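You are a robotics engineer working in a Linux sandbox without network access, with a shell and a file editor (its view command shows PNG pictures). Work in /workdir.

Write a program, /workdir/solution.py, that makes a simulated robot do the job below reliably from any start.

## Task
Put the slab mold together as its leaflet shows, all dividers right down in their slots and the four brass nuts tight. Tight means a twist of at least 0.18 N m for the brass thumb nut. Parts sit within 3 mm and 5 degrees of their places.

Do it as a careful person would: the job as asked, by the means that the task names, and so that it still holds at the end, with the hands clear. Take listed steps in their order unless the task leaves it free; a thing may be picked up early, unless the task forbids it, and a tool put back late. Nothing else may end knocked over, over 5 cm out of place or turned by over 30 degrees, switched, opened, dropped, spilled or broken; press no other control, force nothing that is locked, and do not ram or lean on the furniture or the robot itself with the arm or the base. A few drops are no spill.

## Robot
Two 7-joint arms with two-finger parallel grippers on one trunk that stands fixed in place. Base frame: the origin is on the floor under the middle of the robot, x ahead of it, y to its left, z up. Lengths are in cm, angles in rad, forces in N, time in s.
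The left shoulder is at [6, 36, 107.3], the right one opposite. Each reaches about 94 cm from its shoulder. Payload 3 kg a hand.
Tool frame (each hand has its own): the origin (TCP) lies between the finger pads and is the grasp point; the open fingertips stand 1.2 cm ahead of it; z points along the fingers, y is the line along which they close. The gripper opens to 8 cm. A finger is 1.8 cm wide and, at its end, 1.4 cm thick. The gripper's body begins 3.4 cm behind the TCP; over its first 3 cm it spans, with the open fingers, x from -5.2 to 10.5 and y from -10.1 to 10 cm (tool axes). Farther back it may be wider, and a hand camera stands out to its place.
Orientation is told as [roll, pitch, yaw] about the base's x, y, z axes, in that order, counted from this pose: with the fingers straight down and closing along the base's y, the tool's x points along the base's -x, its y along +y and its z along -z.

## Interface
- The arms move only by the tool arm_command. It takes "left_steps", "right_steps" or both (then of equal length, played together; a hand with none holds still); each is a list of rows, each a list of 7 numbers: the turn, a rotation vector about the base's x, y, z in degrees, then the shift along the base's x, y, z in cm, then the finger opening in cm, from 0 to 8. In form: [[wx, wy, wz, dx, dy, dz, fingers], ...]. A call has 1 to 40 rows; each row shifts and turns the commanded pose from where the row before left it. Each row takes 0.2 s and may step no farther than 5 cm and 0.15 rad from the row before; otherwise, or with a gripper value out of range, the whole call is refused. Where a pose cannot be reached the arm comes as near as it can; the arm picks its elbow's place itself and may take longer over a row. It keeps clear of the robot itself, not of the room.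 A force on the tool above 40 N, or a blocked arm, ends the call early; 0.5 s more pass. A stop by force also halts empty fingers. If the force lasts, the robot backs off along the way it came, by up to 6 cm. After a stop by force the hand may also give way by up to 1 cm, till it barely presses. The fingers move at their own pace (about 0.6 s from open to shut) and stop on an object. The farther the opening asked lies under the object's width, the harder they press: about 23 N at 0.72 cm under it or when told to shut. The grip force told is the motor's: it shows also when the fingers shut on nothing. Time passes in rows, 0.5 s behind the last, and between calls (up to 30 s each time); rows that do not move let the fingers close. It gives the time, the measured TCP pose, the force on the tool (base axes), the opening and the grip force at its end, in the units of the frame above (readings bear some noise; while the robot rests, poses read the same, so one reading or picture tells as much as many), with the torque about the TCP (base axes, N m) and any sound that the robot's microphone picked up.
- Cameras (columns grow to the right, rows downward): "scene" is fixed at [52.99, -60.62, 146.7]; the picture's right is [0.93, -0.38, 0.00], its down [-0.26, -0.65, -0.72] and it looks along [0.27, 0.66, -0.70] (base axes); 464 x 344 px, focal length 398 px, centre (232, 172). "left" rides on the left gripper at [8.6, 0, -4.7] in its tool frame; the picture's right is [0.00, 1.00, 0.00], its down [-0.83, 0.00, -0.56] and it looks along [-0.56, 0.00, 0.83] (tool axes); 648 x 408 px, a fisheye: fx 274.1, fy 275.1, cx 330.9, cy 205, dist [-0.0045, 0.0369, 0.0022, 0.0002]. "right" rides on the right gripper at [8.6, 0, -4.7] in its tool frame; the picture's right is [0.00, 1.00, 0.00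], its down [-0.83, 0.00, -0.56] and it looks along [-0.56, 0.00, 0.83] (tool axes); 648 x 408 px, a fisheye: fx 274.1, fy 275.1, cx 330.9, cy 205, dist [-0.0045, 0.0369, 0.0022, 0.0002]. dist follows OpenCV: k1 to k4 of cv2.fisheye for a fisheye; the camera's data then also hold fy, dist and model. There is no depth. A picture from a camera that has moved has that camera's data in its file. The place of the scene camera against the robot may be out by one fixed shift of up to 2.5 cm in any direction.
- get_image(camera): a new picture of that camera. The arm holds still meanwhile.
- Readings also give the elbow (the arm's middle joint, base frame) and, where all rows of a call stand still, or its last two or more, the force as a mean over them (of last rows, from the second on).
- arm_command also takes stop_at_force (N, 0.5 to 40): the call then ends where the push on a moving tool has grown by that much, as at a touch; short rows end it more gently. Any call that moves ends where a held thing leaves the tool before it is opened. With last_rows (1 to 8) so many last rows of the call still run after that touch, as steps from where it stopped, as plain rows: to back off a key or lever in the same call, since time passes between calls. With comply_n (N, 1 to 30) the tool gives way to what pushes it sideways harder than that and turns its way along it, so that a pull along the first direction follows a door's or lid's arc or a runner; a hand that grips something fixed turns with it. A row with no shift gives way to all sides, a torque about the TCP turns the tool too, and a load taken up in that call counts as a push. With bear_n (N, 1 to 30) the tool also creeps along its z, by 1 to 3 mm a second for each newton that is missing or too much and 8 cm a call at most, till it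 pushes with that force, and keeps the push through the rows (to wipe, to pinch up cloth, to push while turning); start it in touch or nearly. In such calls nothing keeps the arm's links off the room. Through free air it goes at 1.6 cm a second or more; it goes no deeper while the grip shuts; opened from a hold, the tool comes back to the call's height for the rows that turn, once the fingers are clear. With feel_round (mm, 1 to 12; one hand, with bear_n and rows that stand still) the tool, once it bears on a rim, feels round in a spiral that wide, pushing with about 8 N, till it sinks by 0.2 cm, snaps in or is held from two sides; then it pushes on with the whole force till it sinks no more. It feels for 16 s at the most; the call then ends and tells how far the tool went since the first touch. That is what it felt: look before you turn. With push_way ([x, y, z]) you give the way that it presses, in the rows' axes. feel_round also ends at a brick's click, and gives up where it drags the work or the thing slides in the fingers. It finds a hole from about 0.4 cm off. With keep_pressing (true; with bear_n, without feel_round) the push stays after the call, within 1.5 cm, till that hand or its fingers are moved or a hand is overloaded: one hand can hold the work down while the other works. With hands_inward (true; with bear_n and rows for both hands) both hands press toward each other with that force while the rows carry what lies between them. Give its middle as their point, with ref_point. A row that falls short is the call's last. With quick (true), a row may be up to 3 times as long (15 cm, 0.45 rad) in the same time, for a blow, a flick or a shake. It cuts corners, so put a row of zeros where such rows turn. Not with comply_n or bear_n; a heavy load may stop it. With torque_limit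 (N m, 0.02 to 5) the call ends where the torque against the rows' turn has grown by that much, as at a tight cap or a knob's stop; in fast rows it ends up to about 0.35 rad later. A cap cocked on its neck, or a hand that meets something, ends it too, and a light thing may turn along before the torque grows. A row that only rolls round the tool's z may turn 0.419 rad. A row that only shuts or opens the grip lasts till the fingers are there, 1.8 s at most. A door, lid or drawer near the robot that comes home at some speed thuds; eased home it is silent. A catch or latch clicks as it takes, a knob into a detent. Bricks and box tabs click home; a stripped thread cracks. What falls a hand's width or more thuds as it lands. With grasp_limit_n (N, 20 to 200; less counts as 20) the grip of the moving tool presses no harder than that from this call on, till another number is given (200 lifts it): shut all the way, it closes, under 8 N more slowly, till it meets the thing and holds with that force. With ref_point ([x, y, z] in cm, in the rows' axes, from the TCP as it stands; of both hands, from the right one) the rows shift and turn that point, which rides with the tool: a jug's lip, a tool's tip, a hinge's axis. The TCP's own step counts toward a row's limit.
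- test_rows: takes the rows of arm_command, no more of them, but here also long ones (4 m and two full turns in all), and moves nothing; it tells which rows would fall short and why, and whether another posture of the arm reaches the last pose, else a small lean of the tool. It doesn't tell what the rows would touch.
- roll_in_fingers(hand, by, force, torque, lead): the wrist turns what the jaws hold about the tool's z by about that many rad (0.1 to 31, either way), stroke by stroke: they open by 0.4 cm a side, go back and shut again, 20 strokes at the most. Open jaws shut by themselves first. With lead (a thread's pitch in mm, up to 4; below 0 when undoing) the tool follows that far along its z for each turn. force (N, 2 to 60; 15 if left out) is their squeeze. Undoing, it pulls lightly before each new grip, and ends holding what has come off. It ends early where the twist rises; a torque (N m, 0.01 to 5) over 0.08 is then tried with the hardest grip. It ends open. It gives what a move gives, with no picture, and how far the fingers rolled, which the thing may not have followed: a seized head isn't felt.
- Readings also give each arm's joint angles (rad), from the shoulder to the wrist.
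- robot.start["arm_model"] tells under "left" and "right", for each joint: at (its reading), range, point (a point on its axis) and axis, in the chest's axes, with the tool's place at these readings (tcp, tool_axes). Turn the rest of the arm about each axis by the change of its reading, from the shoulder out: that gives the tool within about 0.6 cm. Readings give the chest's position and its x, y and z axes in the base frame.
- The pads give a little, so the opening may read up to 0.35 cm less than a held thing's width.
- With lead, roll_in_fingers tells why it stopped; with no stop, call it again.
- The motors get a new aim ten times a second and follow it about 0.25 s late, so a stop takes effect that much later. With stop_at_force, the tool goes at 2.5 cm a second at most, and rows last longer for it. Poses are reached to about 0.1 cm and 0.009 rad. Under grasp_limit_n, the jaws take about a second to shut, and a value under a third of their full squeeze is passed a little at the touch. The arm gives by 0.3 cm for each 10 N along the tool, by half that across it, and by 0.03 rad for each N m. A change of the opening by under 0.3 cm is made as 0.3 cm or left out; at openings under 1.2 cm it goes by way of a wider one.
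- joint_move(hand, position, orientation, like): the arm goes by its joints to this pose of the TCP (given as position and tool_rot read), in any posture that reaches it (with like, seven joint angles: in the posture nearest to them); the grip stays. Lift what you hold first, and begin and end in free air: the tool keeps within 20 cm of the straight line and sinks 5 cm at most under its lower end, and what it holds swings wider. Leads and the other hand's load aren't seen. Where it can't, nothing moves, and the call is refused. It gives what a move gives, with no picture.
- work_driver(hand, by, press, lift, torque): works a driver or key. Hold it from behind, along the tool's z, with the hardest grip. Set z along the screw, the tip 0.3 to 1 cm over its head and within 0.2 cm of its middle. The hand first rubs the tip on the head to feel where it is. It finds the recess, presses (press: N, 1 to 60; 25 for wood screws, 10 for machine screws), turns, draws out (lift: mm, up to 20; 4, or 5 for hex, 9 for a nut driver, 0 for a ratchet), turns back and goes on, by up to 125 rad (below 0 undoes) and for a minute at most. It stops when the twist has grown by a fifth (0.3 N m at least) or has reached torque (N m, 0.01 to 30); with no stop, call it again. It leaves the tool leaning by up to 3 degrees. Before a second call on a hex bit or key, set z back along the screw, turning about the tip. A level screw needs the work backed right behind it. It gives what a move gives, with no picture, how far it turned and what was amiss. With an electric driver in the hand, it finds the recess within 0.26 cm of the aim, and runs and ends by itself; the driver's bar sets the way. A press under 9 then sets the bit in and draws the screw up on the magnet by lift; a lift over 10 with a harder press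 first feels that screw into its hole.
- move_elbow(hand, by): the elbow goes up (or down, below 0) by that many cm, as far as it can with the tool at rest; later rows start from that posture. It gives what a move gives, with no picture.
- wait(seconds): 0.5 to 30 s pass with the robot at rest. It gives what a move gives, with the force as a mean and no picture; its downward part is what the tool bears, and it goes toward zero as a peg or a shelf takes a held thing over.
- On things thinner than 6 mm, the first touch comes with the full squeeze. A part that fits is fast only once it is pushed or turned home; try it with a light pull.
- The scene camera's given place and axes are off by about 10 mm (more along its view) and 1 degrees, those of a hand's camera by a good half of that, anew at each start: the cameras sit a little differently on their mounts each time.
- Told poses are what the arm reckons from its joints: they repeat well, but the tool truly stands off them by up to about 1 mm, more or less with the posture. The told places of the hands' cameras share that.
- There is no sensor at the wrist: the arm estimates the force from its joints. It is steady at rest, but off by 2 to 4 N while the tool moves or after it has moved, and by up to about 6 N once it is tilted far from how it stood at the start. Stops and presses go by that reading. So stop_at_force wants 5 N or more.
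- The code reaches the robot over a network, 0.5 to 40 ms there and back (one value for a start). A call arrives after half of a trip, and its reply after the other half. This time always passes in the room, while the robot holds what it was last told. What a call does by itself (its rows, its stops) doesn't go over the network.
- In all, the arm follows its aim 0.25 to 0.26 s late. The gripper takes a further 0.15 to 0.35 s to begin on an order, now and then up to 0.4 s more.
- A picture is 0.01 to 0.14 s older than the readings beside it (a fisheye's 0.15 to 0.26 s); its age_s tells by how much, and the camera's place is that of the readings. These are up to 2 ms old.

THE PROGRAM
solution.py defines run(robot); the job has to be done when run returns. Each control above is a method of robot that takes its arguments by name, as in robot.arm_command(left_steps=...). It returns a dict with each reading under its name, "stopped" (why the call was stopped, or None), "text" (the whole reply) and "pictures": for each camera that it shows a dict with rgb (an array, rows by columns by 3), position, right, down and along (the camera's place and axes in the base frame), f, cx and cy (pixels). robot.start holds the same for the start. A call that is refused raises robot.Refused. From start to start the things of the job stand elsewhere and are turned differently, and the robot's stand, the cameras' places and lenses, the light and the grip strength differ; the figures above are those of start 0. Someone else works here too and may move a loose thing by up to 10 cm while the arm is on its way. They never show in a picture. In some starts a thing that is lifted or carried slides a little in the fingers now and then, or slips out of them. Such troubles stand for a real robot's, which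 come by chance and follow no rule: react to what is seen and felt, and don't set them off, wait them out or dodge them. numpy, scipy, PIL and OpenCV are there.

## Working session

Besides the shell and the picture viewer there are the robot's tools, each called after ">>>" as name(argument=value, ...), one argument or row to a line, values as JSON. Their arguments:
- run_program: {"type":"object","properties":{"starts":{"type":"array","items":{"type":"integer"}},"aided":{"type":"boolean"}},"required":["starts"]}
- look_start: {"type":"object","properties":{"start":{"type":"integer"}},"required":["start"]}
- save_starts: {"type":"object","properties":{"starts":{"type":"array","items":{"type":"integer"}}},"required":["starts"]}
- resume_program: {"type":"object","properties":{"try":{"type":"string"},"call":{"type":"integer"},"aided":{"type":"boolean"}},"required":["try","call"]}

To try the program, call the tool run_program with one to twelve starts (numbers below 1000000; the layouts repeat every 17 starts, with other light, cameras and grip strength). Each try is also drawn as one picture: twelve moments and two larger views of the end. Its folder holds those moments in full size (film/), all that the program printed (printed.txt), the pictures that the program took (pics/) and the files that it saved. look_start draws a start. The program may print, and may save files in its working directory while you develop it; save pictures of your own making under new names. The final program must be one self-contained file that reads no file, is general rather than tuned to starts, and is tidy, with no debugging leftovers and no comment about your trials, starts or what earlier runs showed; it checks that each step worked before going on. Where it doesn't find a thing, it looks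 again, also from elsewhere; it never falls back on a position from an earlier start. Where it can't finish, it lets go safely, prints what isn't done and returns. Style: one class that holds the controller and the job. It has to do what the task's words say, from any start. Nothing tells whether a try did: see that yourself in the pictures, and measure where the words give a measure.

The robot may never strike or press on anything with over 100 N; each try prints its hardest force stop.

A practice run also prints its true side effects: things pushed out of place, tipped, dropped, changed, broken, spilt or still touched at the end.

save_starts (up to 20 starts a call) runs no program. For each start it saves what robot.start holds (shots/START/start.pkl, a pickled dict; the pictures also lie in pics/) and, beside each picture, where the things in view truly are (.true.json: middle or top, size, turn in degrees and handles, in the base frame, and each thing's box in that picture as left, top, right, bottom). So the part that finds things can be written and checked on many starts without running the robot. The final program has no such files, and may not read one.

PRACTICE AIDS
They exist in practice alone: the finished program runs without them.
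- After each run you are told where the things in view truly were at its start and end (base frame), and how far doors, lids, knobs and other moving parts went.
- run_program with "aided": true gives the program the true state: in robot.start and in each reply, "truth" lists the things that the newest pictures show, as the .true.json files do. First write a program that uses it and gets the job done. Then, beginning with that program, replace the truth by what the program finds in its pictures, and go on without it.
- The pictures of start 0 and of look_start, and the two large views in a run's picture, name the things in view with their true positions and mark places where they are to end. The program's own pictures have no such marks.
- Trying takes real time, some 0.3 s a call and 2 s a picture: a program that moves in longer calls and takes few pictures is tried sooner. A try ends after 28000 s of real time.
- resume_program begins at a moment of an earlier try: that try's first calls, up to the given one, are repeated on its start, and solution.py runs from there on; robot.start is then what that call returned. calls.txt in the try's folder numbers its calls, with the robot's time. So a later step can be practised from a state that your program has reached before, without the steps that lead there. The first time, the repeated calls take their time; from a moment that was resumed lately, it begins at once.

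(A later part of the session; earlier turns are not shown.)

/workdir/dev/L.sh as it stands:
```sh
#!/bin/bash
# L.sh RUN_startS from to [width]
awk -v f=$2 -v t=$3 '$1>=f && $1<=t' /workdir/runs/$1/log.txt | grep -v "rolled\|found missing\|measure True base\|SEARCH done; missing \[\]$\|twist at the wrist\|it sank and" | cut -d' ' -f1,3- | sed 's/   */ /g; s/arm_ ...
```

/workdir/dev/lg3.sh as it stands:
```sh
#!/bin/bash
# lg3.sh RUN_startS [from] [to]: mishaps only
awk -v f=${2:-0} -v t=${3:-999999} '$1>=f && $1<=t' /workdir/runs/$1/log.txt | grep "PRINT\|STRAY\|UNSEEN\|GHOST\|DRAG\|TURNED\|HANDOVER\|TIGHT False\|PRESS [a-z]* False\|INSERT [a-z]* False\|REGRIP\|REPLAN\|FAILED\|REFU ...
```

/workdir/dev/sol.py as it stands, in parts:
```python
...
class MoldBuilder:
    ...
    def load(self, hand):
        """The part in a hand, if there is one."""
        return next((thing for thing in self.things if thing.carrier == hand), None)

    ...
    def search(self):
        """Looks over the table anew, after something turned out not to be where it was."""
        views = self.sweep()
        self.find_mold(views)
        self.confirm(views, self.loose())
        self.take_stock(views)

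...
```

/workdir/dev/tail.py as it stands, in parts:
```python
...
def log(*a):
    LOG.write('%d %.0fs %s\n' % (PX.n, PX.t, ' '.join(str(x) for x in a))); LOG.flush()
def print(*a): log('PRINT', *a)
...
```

```bash
cd /workdir; for s in 64 65 68 74; do echo "== $s"; bash dev/lg3.sh 022_start$s | head -40; done; tail -5 runs/022_start74/printed.txt; tail -4 runs/022_start74/log.txt | cut -c1-200; tail -3 runs/022_start74/calls.txt | cut -c1-200
```

```text
== 64
169 set down short [77.95 6.85 76.16]
441 REGRIP
441 set down blue [68.00 -18.00 73.93]
600 REPLAN
612 REPLAN
629 set down yellow [70.00 -20.00 73.93]
656 ! a cross divider is not where it was
740 STRAY True yellow [72.20 -19.80] m0.97 c1.00 T [72.81 -20.21 74.12] 
814 set down yellow [62.00 -16.00 74.08]
836 set down yellow [62.00 -16.00 74.08]
858 set down yellow [62.00 -16.00 74.08]
880 set down yellow [62.00 -16.00 74.08]
902 set down yellow [62.00 -16.00 74.08]
924 set down yellow [62.00 -16.00 74.08]
946 set down yellow [62.00 -16.00 74.08]
961 ! a cross divider is not where it was
1048 STRAY True yellow [71.50 -17.70] m0.95 c1.00 T [72.17 -17.89 74.11] 
1066 set down yellow [64.00 -16.00 74.08]
1088 set down yellow [64.00 -16.00 74.08]
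1110 set down yellow [64.00 -16.00 74.08]
1132 set down yellow [64.00 -16.00 74.08]
1154 set down yellow [64.00 -16.00 74.08]
1176 set down yellow [64.00 -16.00 74.08]
1198 set down yellow [64.00 -16.00 74.08]
1220 set down yellow [64.00 -16.00 74.08]
1242 set down yellow [64.00 -16.00 74.08]
1264 set down yellow [64.00 -16.00 74.08]
1286 set down yellow [64.00 -16.00 74.08]
1308 set down yellow [64.00 -16.00 74.08]
1330 set down yellow [64.00 -16.00 74.08]
1352 set down yellow [64.00 -16.00 74.08]
1374 set down yellow [64.00 -16.00 74.08]
1396 set down yellow [64.00 -16.00 74.08]
1418 set down yellow [64.00 -16.00 74.08]
1440 set down yellow [64.00 -16.00 74.08]
1462 set down yellow [64.00 -16.00 74.08]
1484 set down yellow [64.00 -16.00 74.08]
1506 set down yellow [64.00 -16.00 74.08]
1528 set down yellow [64.00 -16.00 74.08]
1532 FAILED Traceback (most recent call last):
== 65
186 set down short [78.02 6.70 76.17]
385 REPLAN
385 DRAG blue right cost 8.3 at [83.42 -12.18 81.92] lean -20 way [-4.53 4.53 -0.00]
524 PRESS blue False 1.71 F [-2.4, 0.1, -0.5]
528 ! a long divider is not home
613 STRAY True blue [85.50 -7.20] m0.80 c0.85 T [80.33 -8.59 77.69] 
638 STRAY True blue [75.00 -10.70] m0.60 c0.86 T [73.14 -18.93 76.56] 
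709 PRESS blue False 1.84 F [-2.4, -0.3, 3.7]
713 ! a long divider is not home
798 STRAY True blue [73.60 -19.80] m0.85 c1.00 T [73.69 -20.63 76.88] 
824 STRAY True blue [66.60 8.90] m0.68 c1.00 B [67.15 7.59 78.53] 
842 set down blue [72.00 22.00 74.15]
859 approach blue left cost 13.7 open 4.9 off6 lean-10 q3 HANDOVER at [78.35 24.00 75.46]
878 HANDOVER
942 set down blue [64.00 -18.00 74.15]
966 set down blue [64.00 -18.00 74.15]
988 set down blue [64.00 -18.00 74.15]
1010 set down blue [64.00 -18.00 74.15]
1032 set down blue [64.00 -18.00 74.15]
1054 set down blue [64.00 -18.00 74.15]
1069 ! a long divider is not where it was
1153 STRAY True blue [61.70 -17.70] m0.89 c1.00 T [61.52 -19.16 74.23] 
1171 set down blue [64.00 -18.00 74.15]
1193 set down blue [64.00 -18.00 74.15]
1215 set down blue [64.00 -18.00 74.15]
1236 ! a long divider did not come along
1323 STRAY True blue [66.60 -17.00] m0.89 c1.00 T [67.01 -18.04 74.22] 
1341 set down blue [64.00 -18.00 74.15]
1363 set down blue [64.00 -18.00 74.15]
1385 set down blue [64.00 -18.00 74.15]
1409 set down blue [64.00 -18.00 74.15]
1433 set down blue [64.00 -18.00 74.15]
1455 set down blue [64.00 -18.00 74.15]
1477 set down blue [64.00 -18.00 74.15]
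1499 set down blue [64.00 -18.00 74.15]
1521 set down blue [64.00 -18.00 74.15]
1545 set down blue [64.00 -18.00 74.15]
1569 set down blue [64.00 -18.00 74.15]
1591 set down blue [64.00 -18.00 74.15]
1613 set down blue [64.00 -18.00 74.15]
== 68
169 set down short [77.98 6.81 76.09]
194 set down short [81.98 6.81 76.09]
306 REGRIP
306 set down short [76.00 28.00 73.89]
482 INSERT blue False 0 [-0.05 0.02 2.90 -0.05 0.02 3.05]
482 REGRIP
482 set down blue [76.00 -8.00 73.89]
510 REGRIP
510 set down blue [76.00 -8.00 73.89]
566 PRESS blue False 1.76 F [-0.7, 0.4, 4.1]
570 ! a long divider is not home
652 STRAY False blue [54.70 -5.10]
677 STRAY False blue [103.70 -9.30]
694 ! the way to a long divider is blocked
781 STRAY False blue [66.60 -10.00]
807 STRAY False blue [79.20 65.60]
833 STRAY False blue [102.30 -9.30]
858 STRAY True yellow [68.70 -17.70] m0.82 c0.92 T [71.40 -17.73 77.56] 
875 ! the way to a long divider is blocked
961 STRAY False blue [81.30 65.60]
987 STRAY False blue [56.10 -5.10]
1012 STRAY False blue [101.60 -9.30]
1029 ! the way to a long divider is blocked
1113 STRAY False blue [54.00 -5.10]
1138 STRAY False blue [103.70 -10.00]
1195 ! a long divider is not to be found
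1280 STRAY False blue [79.20 65.60]
1306 STRAY False blue [100.20 -8.60]
1331 STRAY True yellow [70.10 -17.70] m0.87 c0.99 T [71.38 -17.72 77.57] 
1331 ! a long divider is not to be found
1415 STRAY False blue [81.30 65.60]
1441 STRAY False blue [56.10 -5.10]
1466 STRAY False blue [101.60 -9.30]
1466 ! a long divider is not to be found
1548 STRAY False blue [54.00 -5.10]
1573 STRAY False blue [103.70 -9.30]
1573 ! a long divider is not to be found
1657 STRAY False blue [79.20 65.60]
1683 STRAY False blue [100.90 -9.30]
1708 STRAY True yellow [69.40 -17.70] m0.88 c0.98 T [71.38 -17.71 77.56] 
== 74
179 set down short [78.04 6.94 76.10]
200 set down short [66.00 28.00 73.89]
490 PRESS blue False 1.65 F [0.1, -1.3, 0.4]
494 ! a long divider is not home
576 STRAY False blue [54.00 -5.10]
601 STRAY False blue [103.70 -5.80]
601 ! a long divider is not to be found
686 STRAY False blue [70.80 -20.50]
712 STRAY False blue [54.00 9.60]
738 STRAY False blue [103.70 -5.10]
738 ! a long divider is not to be found
823 STRAY False blue [57.50 -4.40]
848 STRAY False blue [103.70 -5.10]
848 ! a long divider is not to be found
930 STRAY False blue [54.00 -5.10]
956 STRAY False blue [54.00 15.20]
848 1368s PRINT Trying again: a long divider is not to be found
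904 1444s   measure True base[T] m0.80 n10013 [66.39 6.98 73.90 -0.03 0.02 89.21]
930 1493s STRAY False blue [54.00 -5.10]
956 1549s STRAY False blue [54.00 15.20]
980 1599.7 s arm_command
981 1600.8 s wait
982 1600.8 s get_image
```

```bash
cd /workdir && for s in 63 66 67 69 70 71 72 73; do echo "== $s"; W=100 bash dev/lg3.sh 022_start$s | grep -v "set down short" | head -16; done
```

```text
== 63
248 REGRIP
248 set down long [80.00 14.00 73.98]
397 REGRIP
906 ! a nut slipped out of the fingers
983 set down nut [80.00 34.00 73.98]
1075 set down nut [80.00 32.00 73.98]
1159 end ALL DONE
== 66
603 ! a cross divider is not where it was
898 set down nut [78.00 38.00 73.96]
988 ! a nut slipped out of the fingers
1066 set down nut [80.00 38.00 75.36]
1091 set down nut [80.00 37.32 75.51]
1184 STRAY False nut [95.30 65.60]
1209 STRAY True nut [80.60 37.60] m0.83 c0.95 T [80.54 37.80 75.21] 
1218 ! a nut is not where it was
1294 set down nut [80.27 36.65 75.21]
1319 set down nut [79.78 34.22 74.53]
1467 end ALL DONE
== 67
177 TURNED ROUND short 259.0
177 REPLAN
653 REGRIP
653 set down yellow [66.00 -16.00 74.00]
986 end ALL DONE
== 69
549 REGRIP
549 set down yellow [62.00 -10.00 73.89]
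569 REGRIP
569 set down yellow [72.00 34.00 73.89]
591 REGRIP
591 set down yellow [72.00 34.00 73.89]
613 REGRIP
613 set down yellow [72.00 34.00 73.89]
690 REPLAN
718 REGRIP
718 set down yellow [72.00 34.00 73.89]
984 ! a nut is not where it was
1117 set down nut [80.00 44.00 73.89]
1207 end ALL DONE
== 70
175 ! a short wall slipped out of the fingers
524 INSERT blue False 0 [0.05 0.16 5.40 0.05 0.17 5.38]
524 REGRIP
524 set down blue [66.00 -18.00 73.93]
533 ! a long divider is not where it was put
620 STRAY True blue [64.50 -17.70] m0.83 c1.00 T [62.95 -18.16 74.08] 
629 approach blue right cost 14.4 open 4.9 off6 lean-15 q1 HANDOVER at [63.93 -24.53 75.45]
648 HANDOVER
958 ! a nut is not where it was
1189 set down nut [80.00 34.00 73.93]
1317 end ALL DONE
== 71
233 REGRIP
233 set down long [74.00 30.00 73.93]
296 ! a short wall slipped out of the fingers
379 STRAY True short [66.60 6.80] m0.97 c1.00 B [66.06 7.29 76.80] 
460 ! the way to a short wall is blocked
547 STRAY True short [68.00 -19.10] m0.96 c1.00 T [68.05 -19.40 74.58] 
731 ! a short wall did not come along
811 STRAY True short [63.80 -16.30] m0.97 c0.99 T [63.74 -16.40 74.55] 
918 ! the way to a free place is blocked
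1038 ! a short wall slipped out of the fingers
1126 STRAY True short [63.80 -14.90] m0.98 c0.99 T [63.32 -16.14 74.57] 
1133 approach short right cost 16.1 open 4.9 off-5 lean-10 q3 HANDOVER at [62.77 -10.71 75.42]
1151 HANDOVER
1703 set down nut [80.00 32.00 73.93]
1799 end ALL DONE
== 72
861 TURNED ROUND nut 64.0
861 REPLAN
878 set down nut [79.52 32.48 75.49]
968 STRAY True nut [79.90 32.00] m0.84 c0.94 T [80.26 32.13 75.24] 
985 set down nut [80.00 31.68 74.51]
1133 end ALL DONE
== 73
899 set down nut [80.00 34.00 73.96]
987 end ALL DONE
```

```bash
cd /workdir && echo 74; bash dev/L.sh 022_start74 385 495 150; echo 65; bash dev/L.sh 022_start65 370 530 150
```

```text
74
385 measure False holder[T] m0.49 n632 [72.43 -19.56 73.92 0.16 0.25 165.10]
385 measure True blue[T] m0.79 n283 [73.74 -14.70 74.55 -0.09 -0.10 165.18]
390 measure True blue[T] m0.74 n229 [73.74 -14.72 74.58 -0.05 -0.11 165.20]
392 grip right 0.0 0.3 30.0 z 5.76
396 measure True blue[right] m0.79 n285 [-0.06 0.10 -0.04 -0.08 -0.02 0.26]
401 measure True blue[right] m0.68 n285 [-0.04 0.10 -0.06 -0.12 0.08 0.26]
413 lined up True [-0.01 -0.04 -0.01 -0.01 0.02 0.03]
414 lowered False [-0.02 0.02 0.34 -0.02 0.08 0.40] h -0.23 F [0.4, -0.2, -0.1]
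414 INSERT blue True 0 [-0.02 0.02 0.14 -0.02 0.08 0.20]
415 grip right 1.4 1.4 0.0 z 7.38
419 PRESS blue True 0.12 F [0.1, -0.8, 3.4]
423 measure True blue[B] m0.79 n144 [0.09 1.98 2.32 -0.07 -0.41 -179.38]
423 === STEP 6 long divider 2
429 approach blue right cost 1.1 open 1.4 at [74.57 -11.56 79.62]
435 measure True holder[T] m0.62 n679 [72.53 -19.32 74.03 0.84 -0.64 165.07]
435 measure True blue[T] m0.78 n179 [74.59 -11.25 74.64 0.61 -0.58 164.95]
440 measure True blue[T] m0.79 n229 [74.58 -11.26 74.67 0.58 -0.23 164.88]
442 grip right 0.0 0.3 30.0 z 5.82
446 measure True blue[right] m0.80 n281 [-0.13 0.10 -0.01 -0.08 -0.20 0.25]
451 measure True blue[right] m0.67 n286 [-0.11 0.09 -0.03 -0.13 0.18 0.28]
467 lined up True [-0.02 -0.03 -0.02 -0.02 0.02 0.01]
468 lowered False [0.05 0.04 4.04 0.05 0.09 3.95] h -0.25 F [-0.5, -2.4, 0.9]
472 wiggled 0.18 [-0.05 -0.00 3.89 -0.05 0.05 3.70] F [-1.7, -0.9, 2.0]
473 lowered False [0.02 0.09 2.39 0.02 0.09 2.18] h -0.25 F [-0.1, 0.0, 3.1]
477 wiggled 0.27 [0.00 -0.01 2.15 0.00 0.00 2.11] F [0.2, -1.7, 2.5]
478 lowered False [-0.02 0.03 2.31 -0.02 0.04 2.30] h -0.25 F [-0.7, -1.5, 0.1]
482 wiggled 0.36 [0.03 -0.06 2.14 0.03 -0.03 2.13] F [-0.3, -0.7, 2.0]
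483 lowered False [-0.03 0.00 2.29 -0.03 0.03 2.32] h -0.25 F [0.1, -0.3, 1.3]
483 INSERT blue True 0 [-0.03 0.00 2.09 -0.03 0.03 2.12]
484 grip right 1.4 1.4 0.1 z 9.32
490 PRESS blue False 1.65 F [0.1, -1.3, 0.4]
494 measure False blue[B] m0.03 n147 [0.00 -2.05 2.20 0.00 0.00 180.01]
494 PRINT Trying again: a long divider is not home
65
371 measure True short[B] m0.94 n118 [-9.53 -0.12 2.15 0.21 0.19 90.12]
371 === STEP 5 long divider 1
379 approach blue right cost 2.6 open 1.4 lean-10 at [83.58 -14.63 79.77]
385 measure True holder[T] m0.50 n653 [84.07 -20.36 74.13 0.79 0.70 4.68]
385 measure True blue[T] m0.94 n487 [83.51 -14.60 74.79 0.14 0.55 4.17]
385 REPLAN
385 DRAG blue right cost 8.3 at [83.42 -12.18 81.92] lean -20 way [-4.53 4.53 -0.00]
392 measure True blue[T] m0.95 n472 [83.34 -11.43 74.70 -0.15 0.21 4.24]
394 dragged to [[79.15, -7.88, 79.47]] [[2.1, -3.7, 5.7]]
394 NOT ARRIVED right [78.87 -7.65 81.71] [0.87 -0.36 2.07 0.27 -0.06 -0.05] [0.131, 1.028, 0.279, 1.319, 0.065, 0.576, -0.929] [2.1, -3.7, 5.7]
461 approach blue right cost 2.6 open 1.5 lean-5 slant6 at [79.08 -5.43 79.75]
467 measure True holder[T] m0.55 n495 [81.95 -13.66 74.07 0.07 0.15 18.10]
467 measure True blue[T] m0.96 n161 [79.32 -5.90 74.64 -6.17 -1.02 18.30]
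472 measure True blue[T] m0.68 n119 [79.45 -5.92 74.57 -6.65 -1.06 18.28]
474 grip right 0.0 0.29 30.1 z 5.66
478 measure True blue[right] m0.78 n72 [0.01 0.07 0.04 -0.04 -0.00 -0.01]
483 measure True blue[right] m0.78 n75 [0.01 0.06 0.05 0.00 -0.00 0.02]
501 lined up True [-0.02 0.04 -0.07 -0.02 0.03 -0.02]
502 lowered False [0.00 0.03 4.03 0.00 0.02 4.00] h -0.21 F [-0.5, 0.2, 0.2]
506 wiggled 0.18 [-0.10 0.01 3.84 -0.10 -0.04 3.81] F [-1.6, -1.1, -0.3]
507 lowered False [-0.12 0.03 4.03 -0.12 -0.02 3.98] h -0.21 F [-1.9, -1.1, 0.2]
511 wiggled 0.27 [-0.04 0.02 3.84 -0.04 -0.03 3.81] F [-0.8, -0.4, -1.3]
512 lowered False [-0.05 -0.00 3.99 -0.05 -0.05 3.96] h -0.21 F [-1.1, -0.1, -1.0]
516 wiggled 0.36 [-0.03 0.01 3.76 -0.03 -0.04 3.73] F [-0.3, 0.0, -0.2]
517 lowered False [0.01 0.03 2.18 0.01 0.01 2.03] h -0.21 F [-1.2, 1.7, -0.9]
517 INSERT blue True 0 [0.01 0.03 1.98 0.01 0.01 1.83]
518 grip right 1.4 1.4 0.0 z 9.25
524 PRESS blue False 1.71 F [-2.4, 0.1, -0.5]
528 measure False blue[B] m0.06 n186 [-0.00 2.05 2.20 0.00 0.00 -0.00]
528 PRINT Trying again: a long divider is not home
```

View /workdir/runs/022_start74/film.png

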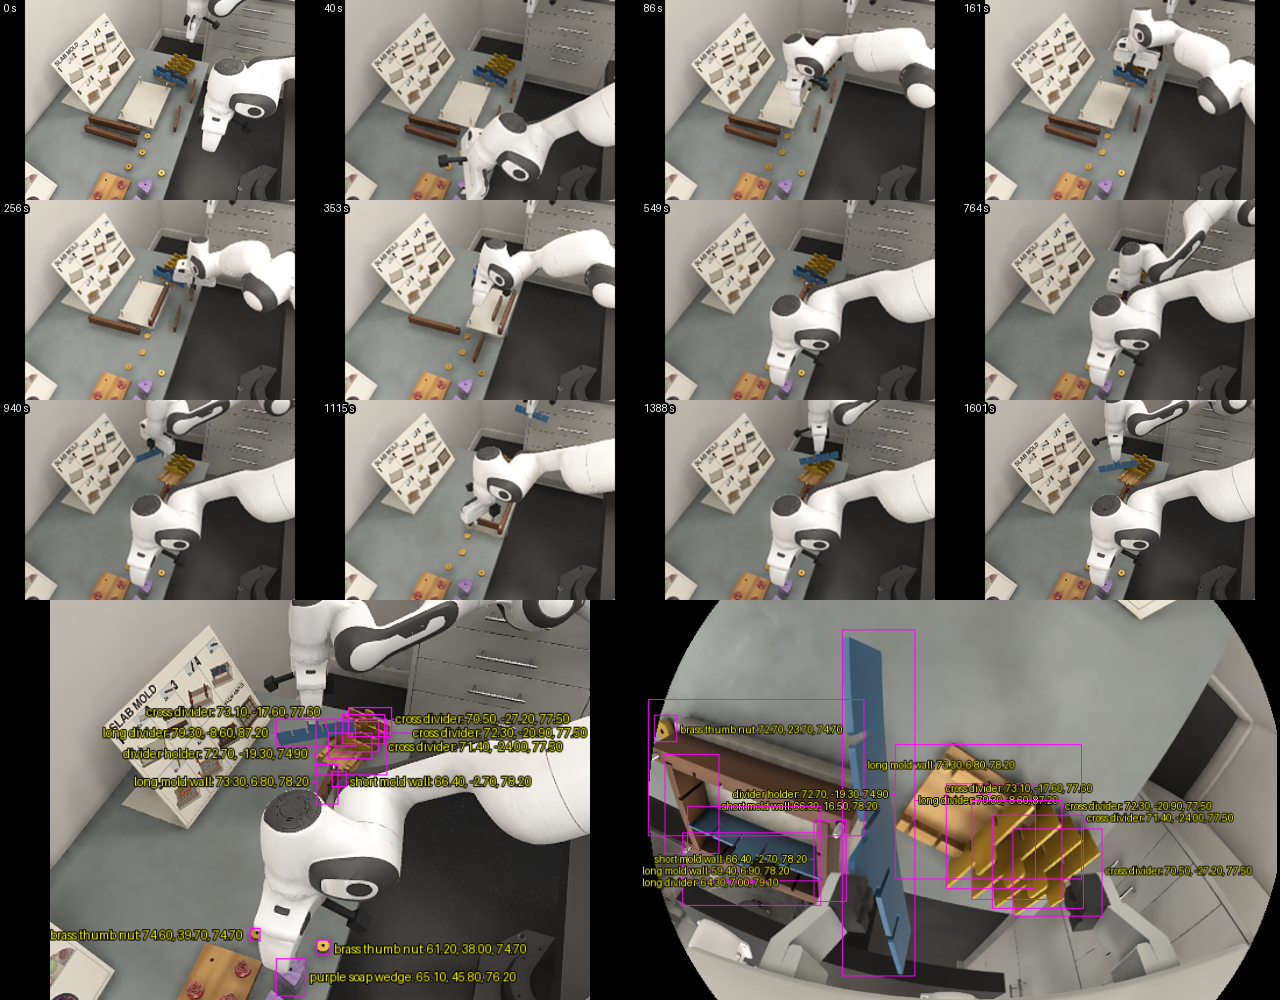

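```bash
cd /workdir && cat dev/mont.py; ls runs/022_start74/pics | grep png | awk -F_ '{print $1}' | tr '\n' ' ' | cut -c1-600; sed -n '466,496p' runs/022_start74/calls.txt | tr '\n' ';'; grep -n "^4[6-9][0-9] " runs/022_start74/log.txt | grep -i "stop\|text" | cut -c1-220
```

```text
"""mont.py RUN_startS:call ... -> /tmp/m.jpg montage of fit pictures (nearest at or before call); crop=x0,y0,x1,y1 in 2x px"""
import sys,glob,cv2,numpy as np
ims=[];crop=None;cols=2;W=760
for a in sys.argv[1:]:
    if a.startswith('crop='): crop=[int(v) for v in a[5:].split(',')]; continue
    if a.startswith('cols='): cols=int(a[5:]); W=1520//cols; continue
    r,n=a.split(':'); fs=[(int(f.split('/')[-1].split('_')[0]),f) for f in glob.glob(f'/workdir/runs/{r}/fit/*.jpg')]
    k,f=max(x for x in fs if x[0]<=int(n)); im=cv2.imread(f)
    if crop: im=im[crop[1]:crop[3],crop[0]:crop[2]]
    im=cv2.resize(im,(W,int(im.shape[0]*W/im.shape[1])),interpolation=cv2.INTER_AREA); cv2.putText(im,f'{r[4:]} {k}',(5,18),0,.6,(255,255,255),2); ims.append(im)
while len(ims)%cols: ims.append(0*ims[0])
cv2.imwrite('/tmp/m.png',np.vstack([np.hstack(ims[i:i+cols]) for i in range(0,len(ims),cols)]))
000 000 000 007 010 014 017 021 024 028 031 039 042 046 049 053 056 060 063 066 070 077 083 089 094 1001 1006 1012 1017 1023 1028 102 1033 1038 1043 108 114 119 127 130 137 142 149 155 190 195 200 207 219 224 230 242 257 260 263 270 275 281 287 306 312 315 321 326 333 338 363 366 369 376 381 387 392 411 418 421 427 433 439 444 467 470 473 479 485 491 496 542 547 550 553 556 559 563 566 572 575 578 581 584 587 590 593 596 600 606 611 616 622 627 632 637 643 648 653 658 661 664 667 671 674 677 680 686 689 692 695 698 701 704 707 710 713 720 725 730 735 740 747 752 757 762 767 773 778 784 789 794
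466 678.5 s arm_command;467 679.5 s wait;468 681.5 s arm_command;469 690.0 s arm_command;470 698.5 s arm_command;471 707.0 s arm_command;472 707.8 s arm_command;473 710.8 s arm_command;474 719.4 s arm_command;475 727.9 s arm_command;476 736.4 s arm_command;477 737.1 s arm_command;478 738.5 s arm_command;479 747.0 s arm_command;480 755.6 s arm_command;481 764.1 s arm_command;482 764.8 s arm_command;483 766.2 s arm_command;484 768.3 s arm_command;485 770.4 s arm_command;486 771.1 s arm_command;487 774.7 s arm_command;488 775.7 s wait;489 779.2 s arm_command;490 780.3 s wait;491 781.6 s arm_command;492 782.7 s arm_command;493 783.8 s wait;494 783.8 s get_image;495 785.9 s arm_command;496 789.6 s arm_command;
```

```bash
cd /workdir && python dev/mont.py 022_start74:429 022_start74:451 022_start74:494 022_start65:528 022_start68:570 022_start74:423; bash dev/L.sh 022_start68 455 572 150; awk '$1>=466 && $1<=495' runs/022_start74/log.txt | grep "STOP\|TEXT" | cut -c1-200
```

```text
466 lined up True [-0.00 -0.01 -0.04 -0.00 -0.04 -0.02]
467 lowered False [0.00 -0.01 3.16 0.00 -0.04 3.31] h -0.22 F [-1.1, 2.4, 0.5]
471 wiggled 0.18 [0.02 -0.13 2.95 0.02 -0.13 3.10] F [-0.4, 2.6, -1.0]
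472 lowered False [0.05 0.01 3.07 0.05 0.01 3.26] h -0.22 F [-0.3, 2.3, -0.4]
476 wiggled 0.27 [0.03 -0.02 2.90 0.03 -0.02 3.05] F [-0.7, 1.6, -1.0]
477 lowered False [-0.02 0.03 3.09 -0.02 0.03 3.24] h -0.22 F [-1.1, 2.2, -0.8]
481 wiggled 0.36 [0.05 -0.09 2.91 0.05 -0.09 3.06] F [-0.4, 2.9, -0.8]
482 lowered False [-0.05 0.02 3.10 -0.05 0.02 3.25] h -0.22 F [0.0, 2.6, -0.2]
482 INSERT blue False 0 [-0.05 0.02 2.90 -0.05 0.02 3.05]
482 REGRIP
482 set down blue [76.00 -8.00 73.89]
490 grip right 1.5 1.54 0.0 z 6.00
493 measure True blue[T] m0.35 n156 [75.45 -8.42 74.55 3.95 8.44 179.77]
495 grip right 0.0 0.29 21.5 z 5.11
499 measure False blue[right] m0.08 n69 [0.00 0.00 0.00 0.00 0.00 0.00]
510 measure False blue[right] m0.08 n71 [0.00 0.00 0.00 0.00 0.00 0.00]
510 UNSTEADY blue 0.29
510 REGRIP
510 set down blue [76.00 -8.00 73.89]
516 grip right 1.4 1.39 0.1 z 4.81
519 measure True blue[T] m0.86 n137 [76.98 -7.94 74.07 -0.75 0.17 179.88]
521 grip right 0.0 0.29 21.0 z 5.11
525 measure True blue[right] m0.64 n75 [0.08 0.08 -0.13 -0.00 0.00 -0.07]
536 measure True blue[right] m0.54 n77 [0.10 0.08 -0.16 0.02 -0.00 0.01]
538 lined up True [0.00 0.01 0.06 0.00 0.01 0.04]
539 lowered True [-0.02 -0.00 0.02 -0.02 0.02 0.00] h 4.11 F [-1.8, 1.2, -0.1]
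543 wiggled 0.3 [-0.07 0.06 4.16 -0.07 -0.01 4.05] F [0.0, 2.2, -1.7]
544 lowered False [-0.04 0.14 2.48 -0.04 0.06 2.30] h -0.19 F [-0.3, 1.9, 0.4]
548 wiggled 0.18 [-0.05 0.06 2.23 -0.05 0.03 2.14] F [-0.4, 1.8, -0.9]
549 lowered False [-0.05 0.10 2.44 -0.05 0.05 2.35] h -0.19 F [0.8, 1.7, -1.0]
553 wiggled 0.27 [0.02 0.09 2.21 0.02 0.04 2.15] F [-0.3, 1.7, -0.6]
554 lowered False [-0.01 0.12 2.38 -0.01 0.05 2.32] h -0.19 F [-0.4, 1.9, -0.6]
558 wiggled 0.36 [-0.05 0.09 2.20 -0.05 0.04 2.14] F [-0.7, 1.7, -0.8]
559 lowered False [-0.08 0.11 2.40 -0.08 0.06 2.34] h -0.19 F [-0.9, 1.6, -0.9]
559 INSERT blue True 2 [-0.08 0.11 2.20 -0.08 0.06 2.14]
560 grip right 1.4 1.39 0.1 z 9.32
566 PRESS blue False 1.76 F [-0.7, 0.4, 4.1]
570 measure False blue[B] m0.10 n151 [-0.00 2.05 2.20 -0.00 0.00 180.01]
570 PRINT Trying again: a long divider is not home
```

View /tmp/m.png

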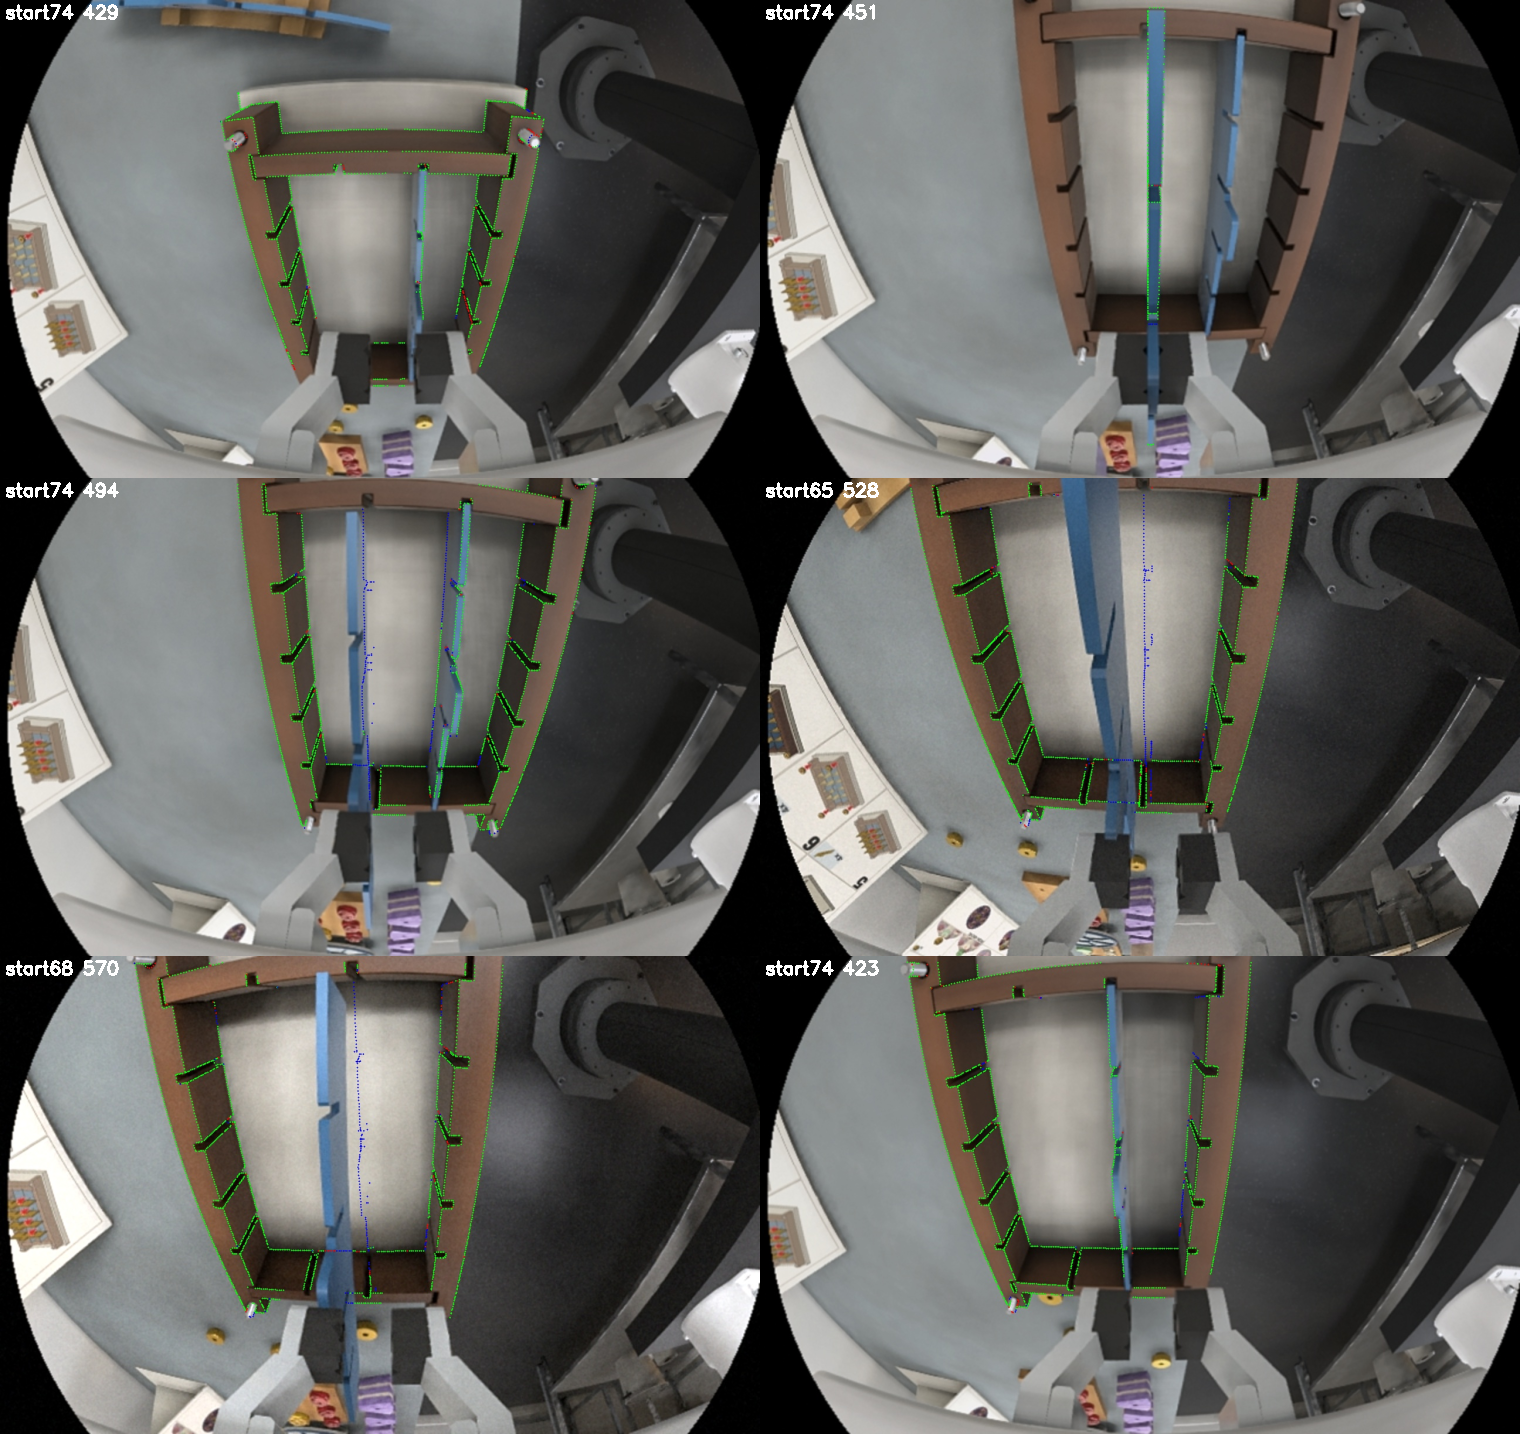

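```bash
cd /workdir && cat dev/ins.py; python dev/ins.py 021; python dev/ins.py 022
```

```text
import sys,re,glob
for f in sorted(sum((glob.glob(f'/workdir/runs/{r}*/log.txt') for r in sys.argv[1:]),[])):
    out=[];cur=[]
    for l in open(f):
        w=l.split()
        if 'lined up' in l: cur=[]
        if 'lowered False' in l or 'wiggled' in l:
            v=[float(x) for x in re.search(r'\[(.*?)\]',l).group(1).split()]
            cur.append(('w' if 'wiggled' in l else '%.1f'%((v[2]+v[5])/2)))
        if ' INSERT ' in l and w[3]!='nut':
            c=[x for x in cur if x=='w' or float(x)>.7]
            out.append(w[3][0]+('('+''.join(c)+')' if c else '')+('' if w[4]=='True' else 'X')); cur=[]
    print(f.split('/')[-2],' '.join(out)[:230])
021_start51 l l(w) s s b b y(w) y y y
021_start52 l l s s b b y(3.9w3.9w3.8w3.7)X y(w) y y y
021_start53 l l s(w) s b b y(2.3w) y(2.2w) y y
021_start54 l(5.6w5.6w) l s s b b(w) y y y y
021_start55 l l s s b b y(2.2w) y y y
021_start56 l l s s b b y(2.2w) y y y
021_start57 l l s s(0.9) b b y(2.2w) y y y
021_start58 l(w) l s s b b y y y y
021_start59 l l s s b b y(2.2w) y y y
021_start60 l l s s b b y y y y
021_start61 l l(0.9) s s b b y y y y
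021_start62 l(5.5w) l s s b b y(2.1w) y y y
022_start63 l l(w) s s(w) b b y y y y
022_start64 l l s s b b(w) y y y
022_start65 l(5.2w) l s s b(4.0w4.0w4.0w2.1) b(4.0w2.3w2.3w2.3) b
022_start66 l(4.8w1.4w) l s s b b y(1.9w) y y y
022_start67 l l s s b b y y y y(w)
022_start68 l l s(w) s b(3.2w3.2w3.2w3.2)X b(w2.4w2.4w2.3w2.4) b(0.8)
022_start69 l l s s b b y y(w4.0w3.8w) y(w) y
022_start70 l l s s b bX b y y y y
022_start71 l l s s b b y y y y
022_start72 l l s s b b y y y y
022_start73 l l s s b b y y y y
022_start74 l l s s b b(4.0w2.3w2.3w2.3)
```

```bash
cd /workdir && python - <<'EOF'
import json,glob
f=sorted(glob.glob('shots/*/pics/*right*.true.json'))[0]; print(f); d=json.load(open(f)); print(str(d)[:700])
EOF
python dev/ins.py 016 020 | cut -c1-150; bash dev/L.sh 022_start68 420 468 150;  bash dev/L.sh 022_start70 495 526 150
```

```text
shots/0/pics/000_right.true.json
{'time_s': 0.0, 'things': [{'name': 'long mold wall', 'centre': [83.0, 24.2, 76.0], 'size': [24.4, 1.8, 4.0], 'yaw': 3.0, 'tilt': 0, 'foot_top_z': [74.0, 78.0], 'box': [480, 221, 539, 317]}, {'name': 'short mold wall', 'centre': [63.7, -2.0, 76.0], 'size': [13.0, 1.2, 4.0], 'yaw': 125.0, 'tilt': 0, 'foot_top_z': [74.0, 78.0], 'box': [351, 153, 446, 223]}, {'name': 'long divider', 'centre': [71.7, -11.4, 77.5], 'size': [18.8, 0.3, 5.9], 'yaw': -3.0, 'tilt': 0, 'foot_top_z': [74.6, 80.5], 'box': [321, 176, 330, 292]}, {'name': 'long mold wall', 'centre': [81.7, 28.8, 76.0], 'size': [24.4, 1.8, 4.0], 'yaw': -2.0, 'tilt': 0, 'foot_top_z': [74.0, 78.0], 'box': [499, 214, 564, 315]}, {'name': 'sho
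016_start19 
016_start22 l l s s
016_start24 l l s s b b y y y y
016_start28 l l s s b b y(2.2w) y(0.8ww0.8w)X y(ww)
016_start32 l l s s b b y
016_start34 l l s s b b y y y y
016_start35 l l s s b
016_start38 l l s s b b y y
016_start42 l l s s(1.9w) b b y y y
016_start43 l l s s b(3.5w3.5w3.5w)X b(w) b(4.1w3.6w2.4w)X b(w4.0w) y(2.3w) y
016_start44 l
016_start48 l
020_start12 l l(w) s s b
020_start13 l l s s b(4.0w) b y y y y
020_start16 l(5.6w5.6w) l s(0.8) s b b y(2.2w) y y
020_start19 l l s s b b y(2.2w) y y
020_start22 l l s s b b y(3.9w3.9w3.9w3.6)X y y y
020_start24 l l s s b b y y y(2.9w0.9)
020_start28 l(4.8w4.6w) l s s b b y(2.2w2.2w) y(1.8w) y
020_start35 l
020_start43 l l s s b(3.9w2.3w2.3w2.3)X b(w) b(4.0w3.5w2.2w2.2)X b y(2.2w2.2w) y y
020_start44 l l(w) s s b b y y y y
020_start48 l l s s b(3.6w2.1w2.2w2.1)X b(2.2w2.2w2.2w2.2)X b(w2.3w2.2w2.2w2.2)X b(w2.9w2.2w2.2w2.2)X b(2.5w2.5w2.5w2.5)X b(w2.1w2.1w2.0w2.0)X b(2.5w2
020_start6 l l s s b b y y y
428 approach blue right cost 1.4 open 1.4 at [71.59 -14.64 79.69]
434 measure False holder[T] m0.42 n569 [71.22 -19.59 73.94 -0.18 -0.10 176.57]
434 measure True blue[T] m0.88 n175 [71.60 -14.69 74.57 -0.10 0.53 176.50]
439 measure True blue[T] m0.55 n133 [71.55 -14.63 74.64 -0.02 0.07 176.54]
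441 grip right 0.0 0.29 20.6 z 5.91
445 measure True blue[right] m0.31 n82 [0.16 0.15 0.01 0.01 -0.00 0.04]
450 measure True blue[right] m0.47 n81 [0.35 0.15 0.03 0.02 -0.02 0.04]
466 lined up True [-0.00 -0.01 -0.04 -0.00 -0.04 -0.02]
467 lowered False [0.00 -0.01 3.16 0.00 -0.04 3.31] h -0.22 F [-1.1, 2.4, 0.5]
500 approach blue right cost 1.2 open 1.4 slant-1 at [78.37 -13.46 79.73]
506 measure True holder[T] m0.68 n794 [78.61 -18.50 74.14 0.84 0.93 4.22]
506 measure True blue[T] m0.76 n168 [78.17 -13.47 74.66 3.79 1.01 3.70]
511 measure True blue[T] m0.89 n156 [78.23 -13.47 74.60 4.00 0.61 3.75]
513 grip right 0.0 0.31 31.9 z 5.71
517 measure True blue[right] m0.42 n131 [-0.16 -0.09 -0.04 0.01 0.05 -0.01]
522 measure True blue[right] m0.37 n129 [-0.16 -0.10 -0.06 0.00 0.02 0.20]
524 lined up False [0.04 0.17 0.90 0.04 0.18 0.88]
524 INSERT blue False 0 [0.05 0.16 5.40 0.05 0.17 5.38]
524 REGRIP
524 set down blue [66.00 -18.00 73.93]
```

```bash
cd /workdir && cat > dev/ins2.py <<'EOF'
import sys,re,glob,numpy as np
rows=[]
for f in sorted(sum((glob.glob(f'/workdir/runs/{r}*/log.txt') for r in sys.argv[1:]),[])):
    held=None;out=[]
    for l in open(f):
        w=l.split()
        m=re.search(r'measure \w+ (\w+)\[(left|right)\] m([\d.]+) n(\d+) \[(.*?)\]',l)
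        if m: held=(m.group(1),m.group(2),float(m.group(3)),np.array(m.group(5).split(),float))
        if 'approach' in l: pass
        if 'lined up' in l: up=np.array(re.search(r'\[(.*?)\]',l).group(1).split(),float); cur=[]
        if 'lowered' in l: cur.append(np.array(re.search(r'\[(.*?)\]',l).group(1).split(),float))
        if ' INSERT ' in l and w[3] in('blue','yellow') and cur and w[5]=='0':
            z=(cur[0][2]+cur[0][5])/2; e=cur[-1]
            rows.append((f.split('/')[-2],w[3],held[1],held[2],*held[3][[0,1,5]],(up[1]+up[4])/2,z,(e[1]+e[4])/2,(e[2]+e[5])/2))
import collections
by=collections.defaultdict(list)
for r in rows: by[r[0]].append(r)
for k,v in by.items():
    print(k[:3]+k[9:],' | '.join('%s%s x%+.2f y%+.2f>%+.2f%s'%(r[1][0],r[2][0],r[4],r[5],r[9]-r[7],'' if r[8]<.9 else ' B%.1f'%r[8]) for r in v[:4]).replace('0.','.'))
EOF
python dev/ins2.py 020 021 022
```

```text
02012 br x-.03 y-.05>+.00
02013 br x-.05 y+.05>+.04 B4.0 | br x+.01 y+.05>-.02 | yl x-.02 y+.08>+.06 | yr x-.04 y+.05>+.02
02016 br x+.05 y-.02>-.07 | br x-.14 y-.01>-.02 | yr x-.14 y+.00>+.08 B2.2 | yr x-.02 y-.01>+.03
02019 br x+.01 y+.12>-.03 | br x-.12 y+.12>-.02 | yr x-.07 y+.11>-.04 B2.2 | yl x-.03 y+.05>+.07
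02022 br x+.05 y+.10>+.02 | br x-.04 y+.10>+.10 | yr x-.21 y+.14>-.03 B3.9 | yr x+.07 y+.08>+.06
02024 br x+.00 y+.05>-.01 | br x-.31 y-.01>-.05 | yr x-.07 y+.07>-.04 | yr x-.02 y+.07>+.08
02028 br x-.12 y+.02>+.05 | br x-.12 y+.02>+.05 | yr x+.04 y+.03>+.05 B2.2 | yr x-.26 y+.06>+.04 B1.8
02043 br x-.01 y+.08>-.03 B3.9 | br x-.04 y+.09>+.01 B4.0 | bl x-.11 y+.00>-.02 | yr x+.03 y+.09>+.02 B2.2
02044 br x-.15 y-.12>-.01 | bl x+.09 y+.02>-.09 | yr x-.03 y-.09>+.01 | yr x-.00 y-.10>+.02
02048 br x-.27 y+.04>-.05 B3.6 | br x-.05 y+.00>+.08 B2.2 | br x-.27 y-.01>-.03 B2.5 | br x-.19 y-.01>-.05 B2.5
0206 br x+.04 y-.06>+.01 | br x+.01 y-.06>+.01 | yr x+.10 y-.06>-.06 | yr x+.05 y-.06>-.02
02151 br x+.07 y-.00>+.10 | br x-.08 y-.01>+.11 | yr x-.02 y+.01>-.04 | yr x-.07 y-.00>-.04
02152 bl x-.03 y+.05>-.04 | bl x-.05 y+.06>+.03 | yl x-.11 y+.06>-.04 B3.9 | yl x+.24 y+.05>+.01
02153 br x-.17 y+.02>-.06 | br x-.10 y+.02>+.02 | yr x-.07 y+.02>+.04 B2.3 | yr x-.06 y+.02>+.01 B2.2
02154 br x-.05 y-.10>-.08 | yr x-.15 y-.10>+.00 | yr x-.12 y-.10>+.03 | yr x-.08 y-.10>+.03
02155 br x+.04 y+.06>-.01 | br x-.04 y+.06>+.06 | yr x-.04 y+.06>+.03 B2.2 | yr x-.06 y+.06>+.05
02156 br x+.05 y+.12>-.01 | br x-.04 y+.12>+.07 | yr x-.07 y+.12>+.04 B2.2 | yr x-.05 y+.12>+.07
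02157 br x-.04 y-.04>+.09 | br x-.19 y-.05>+.10 | yr x-.12 y-.04>-.04 B2.2 | yr x-.01 y-.04>+.00
02158 br x-.04 y-.08>-.04 | br x-.14 y-.08>+.04 | yr x-.07 y-.08>-.03 | yr x-.04 y-.08>+.03
02159 br x-.01 y-.06>+.08 | br x-.12 y-.06>+.05 | yr x-.09 y-.04>-.02 B2.2 | yr x-.02 y-.04>+.00
02160 br x-.12 y+.09>-.08 | br x-.11 y+.08>-.08 | yr x-.05 y+.10>+.03 | yr x-.07 y+.09>+.02
02161 br x+.05 y-.07>-.08 | br x-.16 y-.07>-.04 | yr x-.15 y-.09>+.01 | yr x-.12 y-.09>+.02
02162 br x-.04 y-.06>-.04 | br x-.21 y-.04>-.03 | yr x-.09 y-.01>+.05 B2.1 | yr x-.17 y-.03>-.03
02263 br x-.01 y+.01>-.05 | br x-.03 y+.01>-.01 | yr x-.15 y+.01>+.06 | yr x-.10 y+.01>+.05
02264 br x-.13 y-.06>-.05 | yr x-.11 y-.05>+.07 | yr x-.12 y-.05>+.05 | yr x+.05 y-.06>+.01
02265 br x+.01 y+.06>-.02 B4.0 | br x+.04 y+.05>-.10 B4.0 | br x-.25 y+.05>+.02
02266 br x+.09 y-.02>+.15 | br x-.15 y-.02>+.03 | yr x-.11 y+.01>-.03 B1.9 | yr x-.05 y+.01>+.02
02267 br x-.04 y+.14>-.01 | br x-.08 y+.15>+.03 | yr x-.10 y+.13>+.03 | yr x-.06 y+.13>+.06
02268 br x+.35 y+.15>+.04 B3.2 | bl x-.13 y-.05>+.03
02269 bl x-.03 y+.04>-.02 | bl x-.13 y+.04>-.01 | yl x+.11 y+.04>+.03 | yl x+.10 y+.03>+.01
02270 br x-.00 y-.09>-.09 | bl x-.13 y+.11>+.02 | yr x-.08 y-.09>+.05 | yr x+.00 y-.10>+.02
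02271 br x+.09 y-.07>-.04 | br x+.02 y-.07>-.06 | yr x-.03 y-.08>+.03 | yr x-.02 y-.08>+.04
02272 br x-.08 y-.06>-.01 | br x-.12 y-.06>+.06 | yr x-.01 y-.06>+.04 | yr x-.10 y-.06>+.01
02273 br x+.02 y+.07>+.01 | br x-.03 y+.07>+.04 | yr x-.00 y+.07>+.09 | yr x-.18 y+.06>-.03
02274 br x-.04 y+.10>+.06 | br x-.11 y+.09>+.02 B4.0
```

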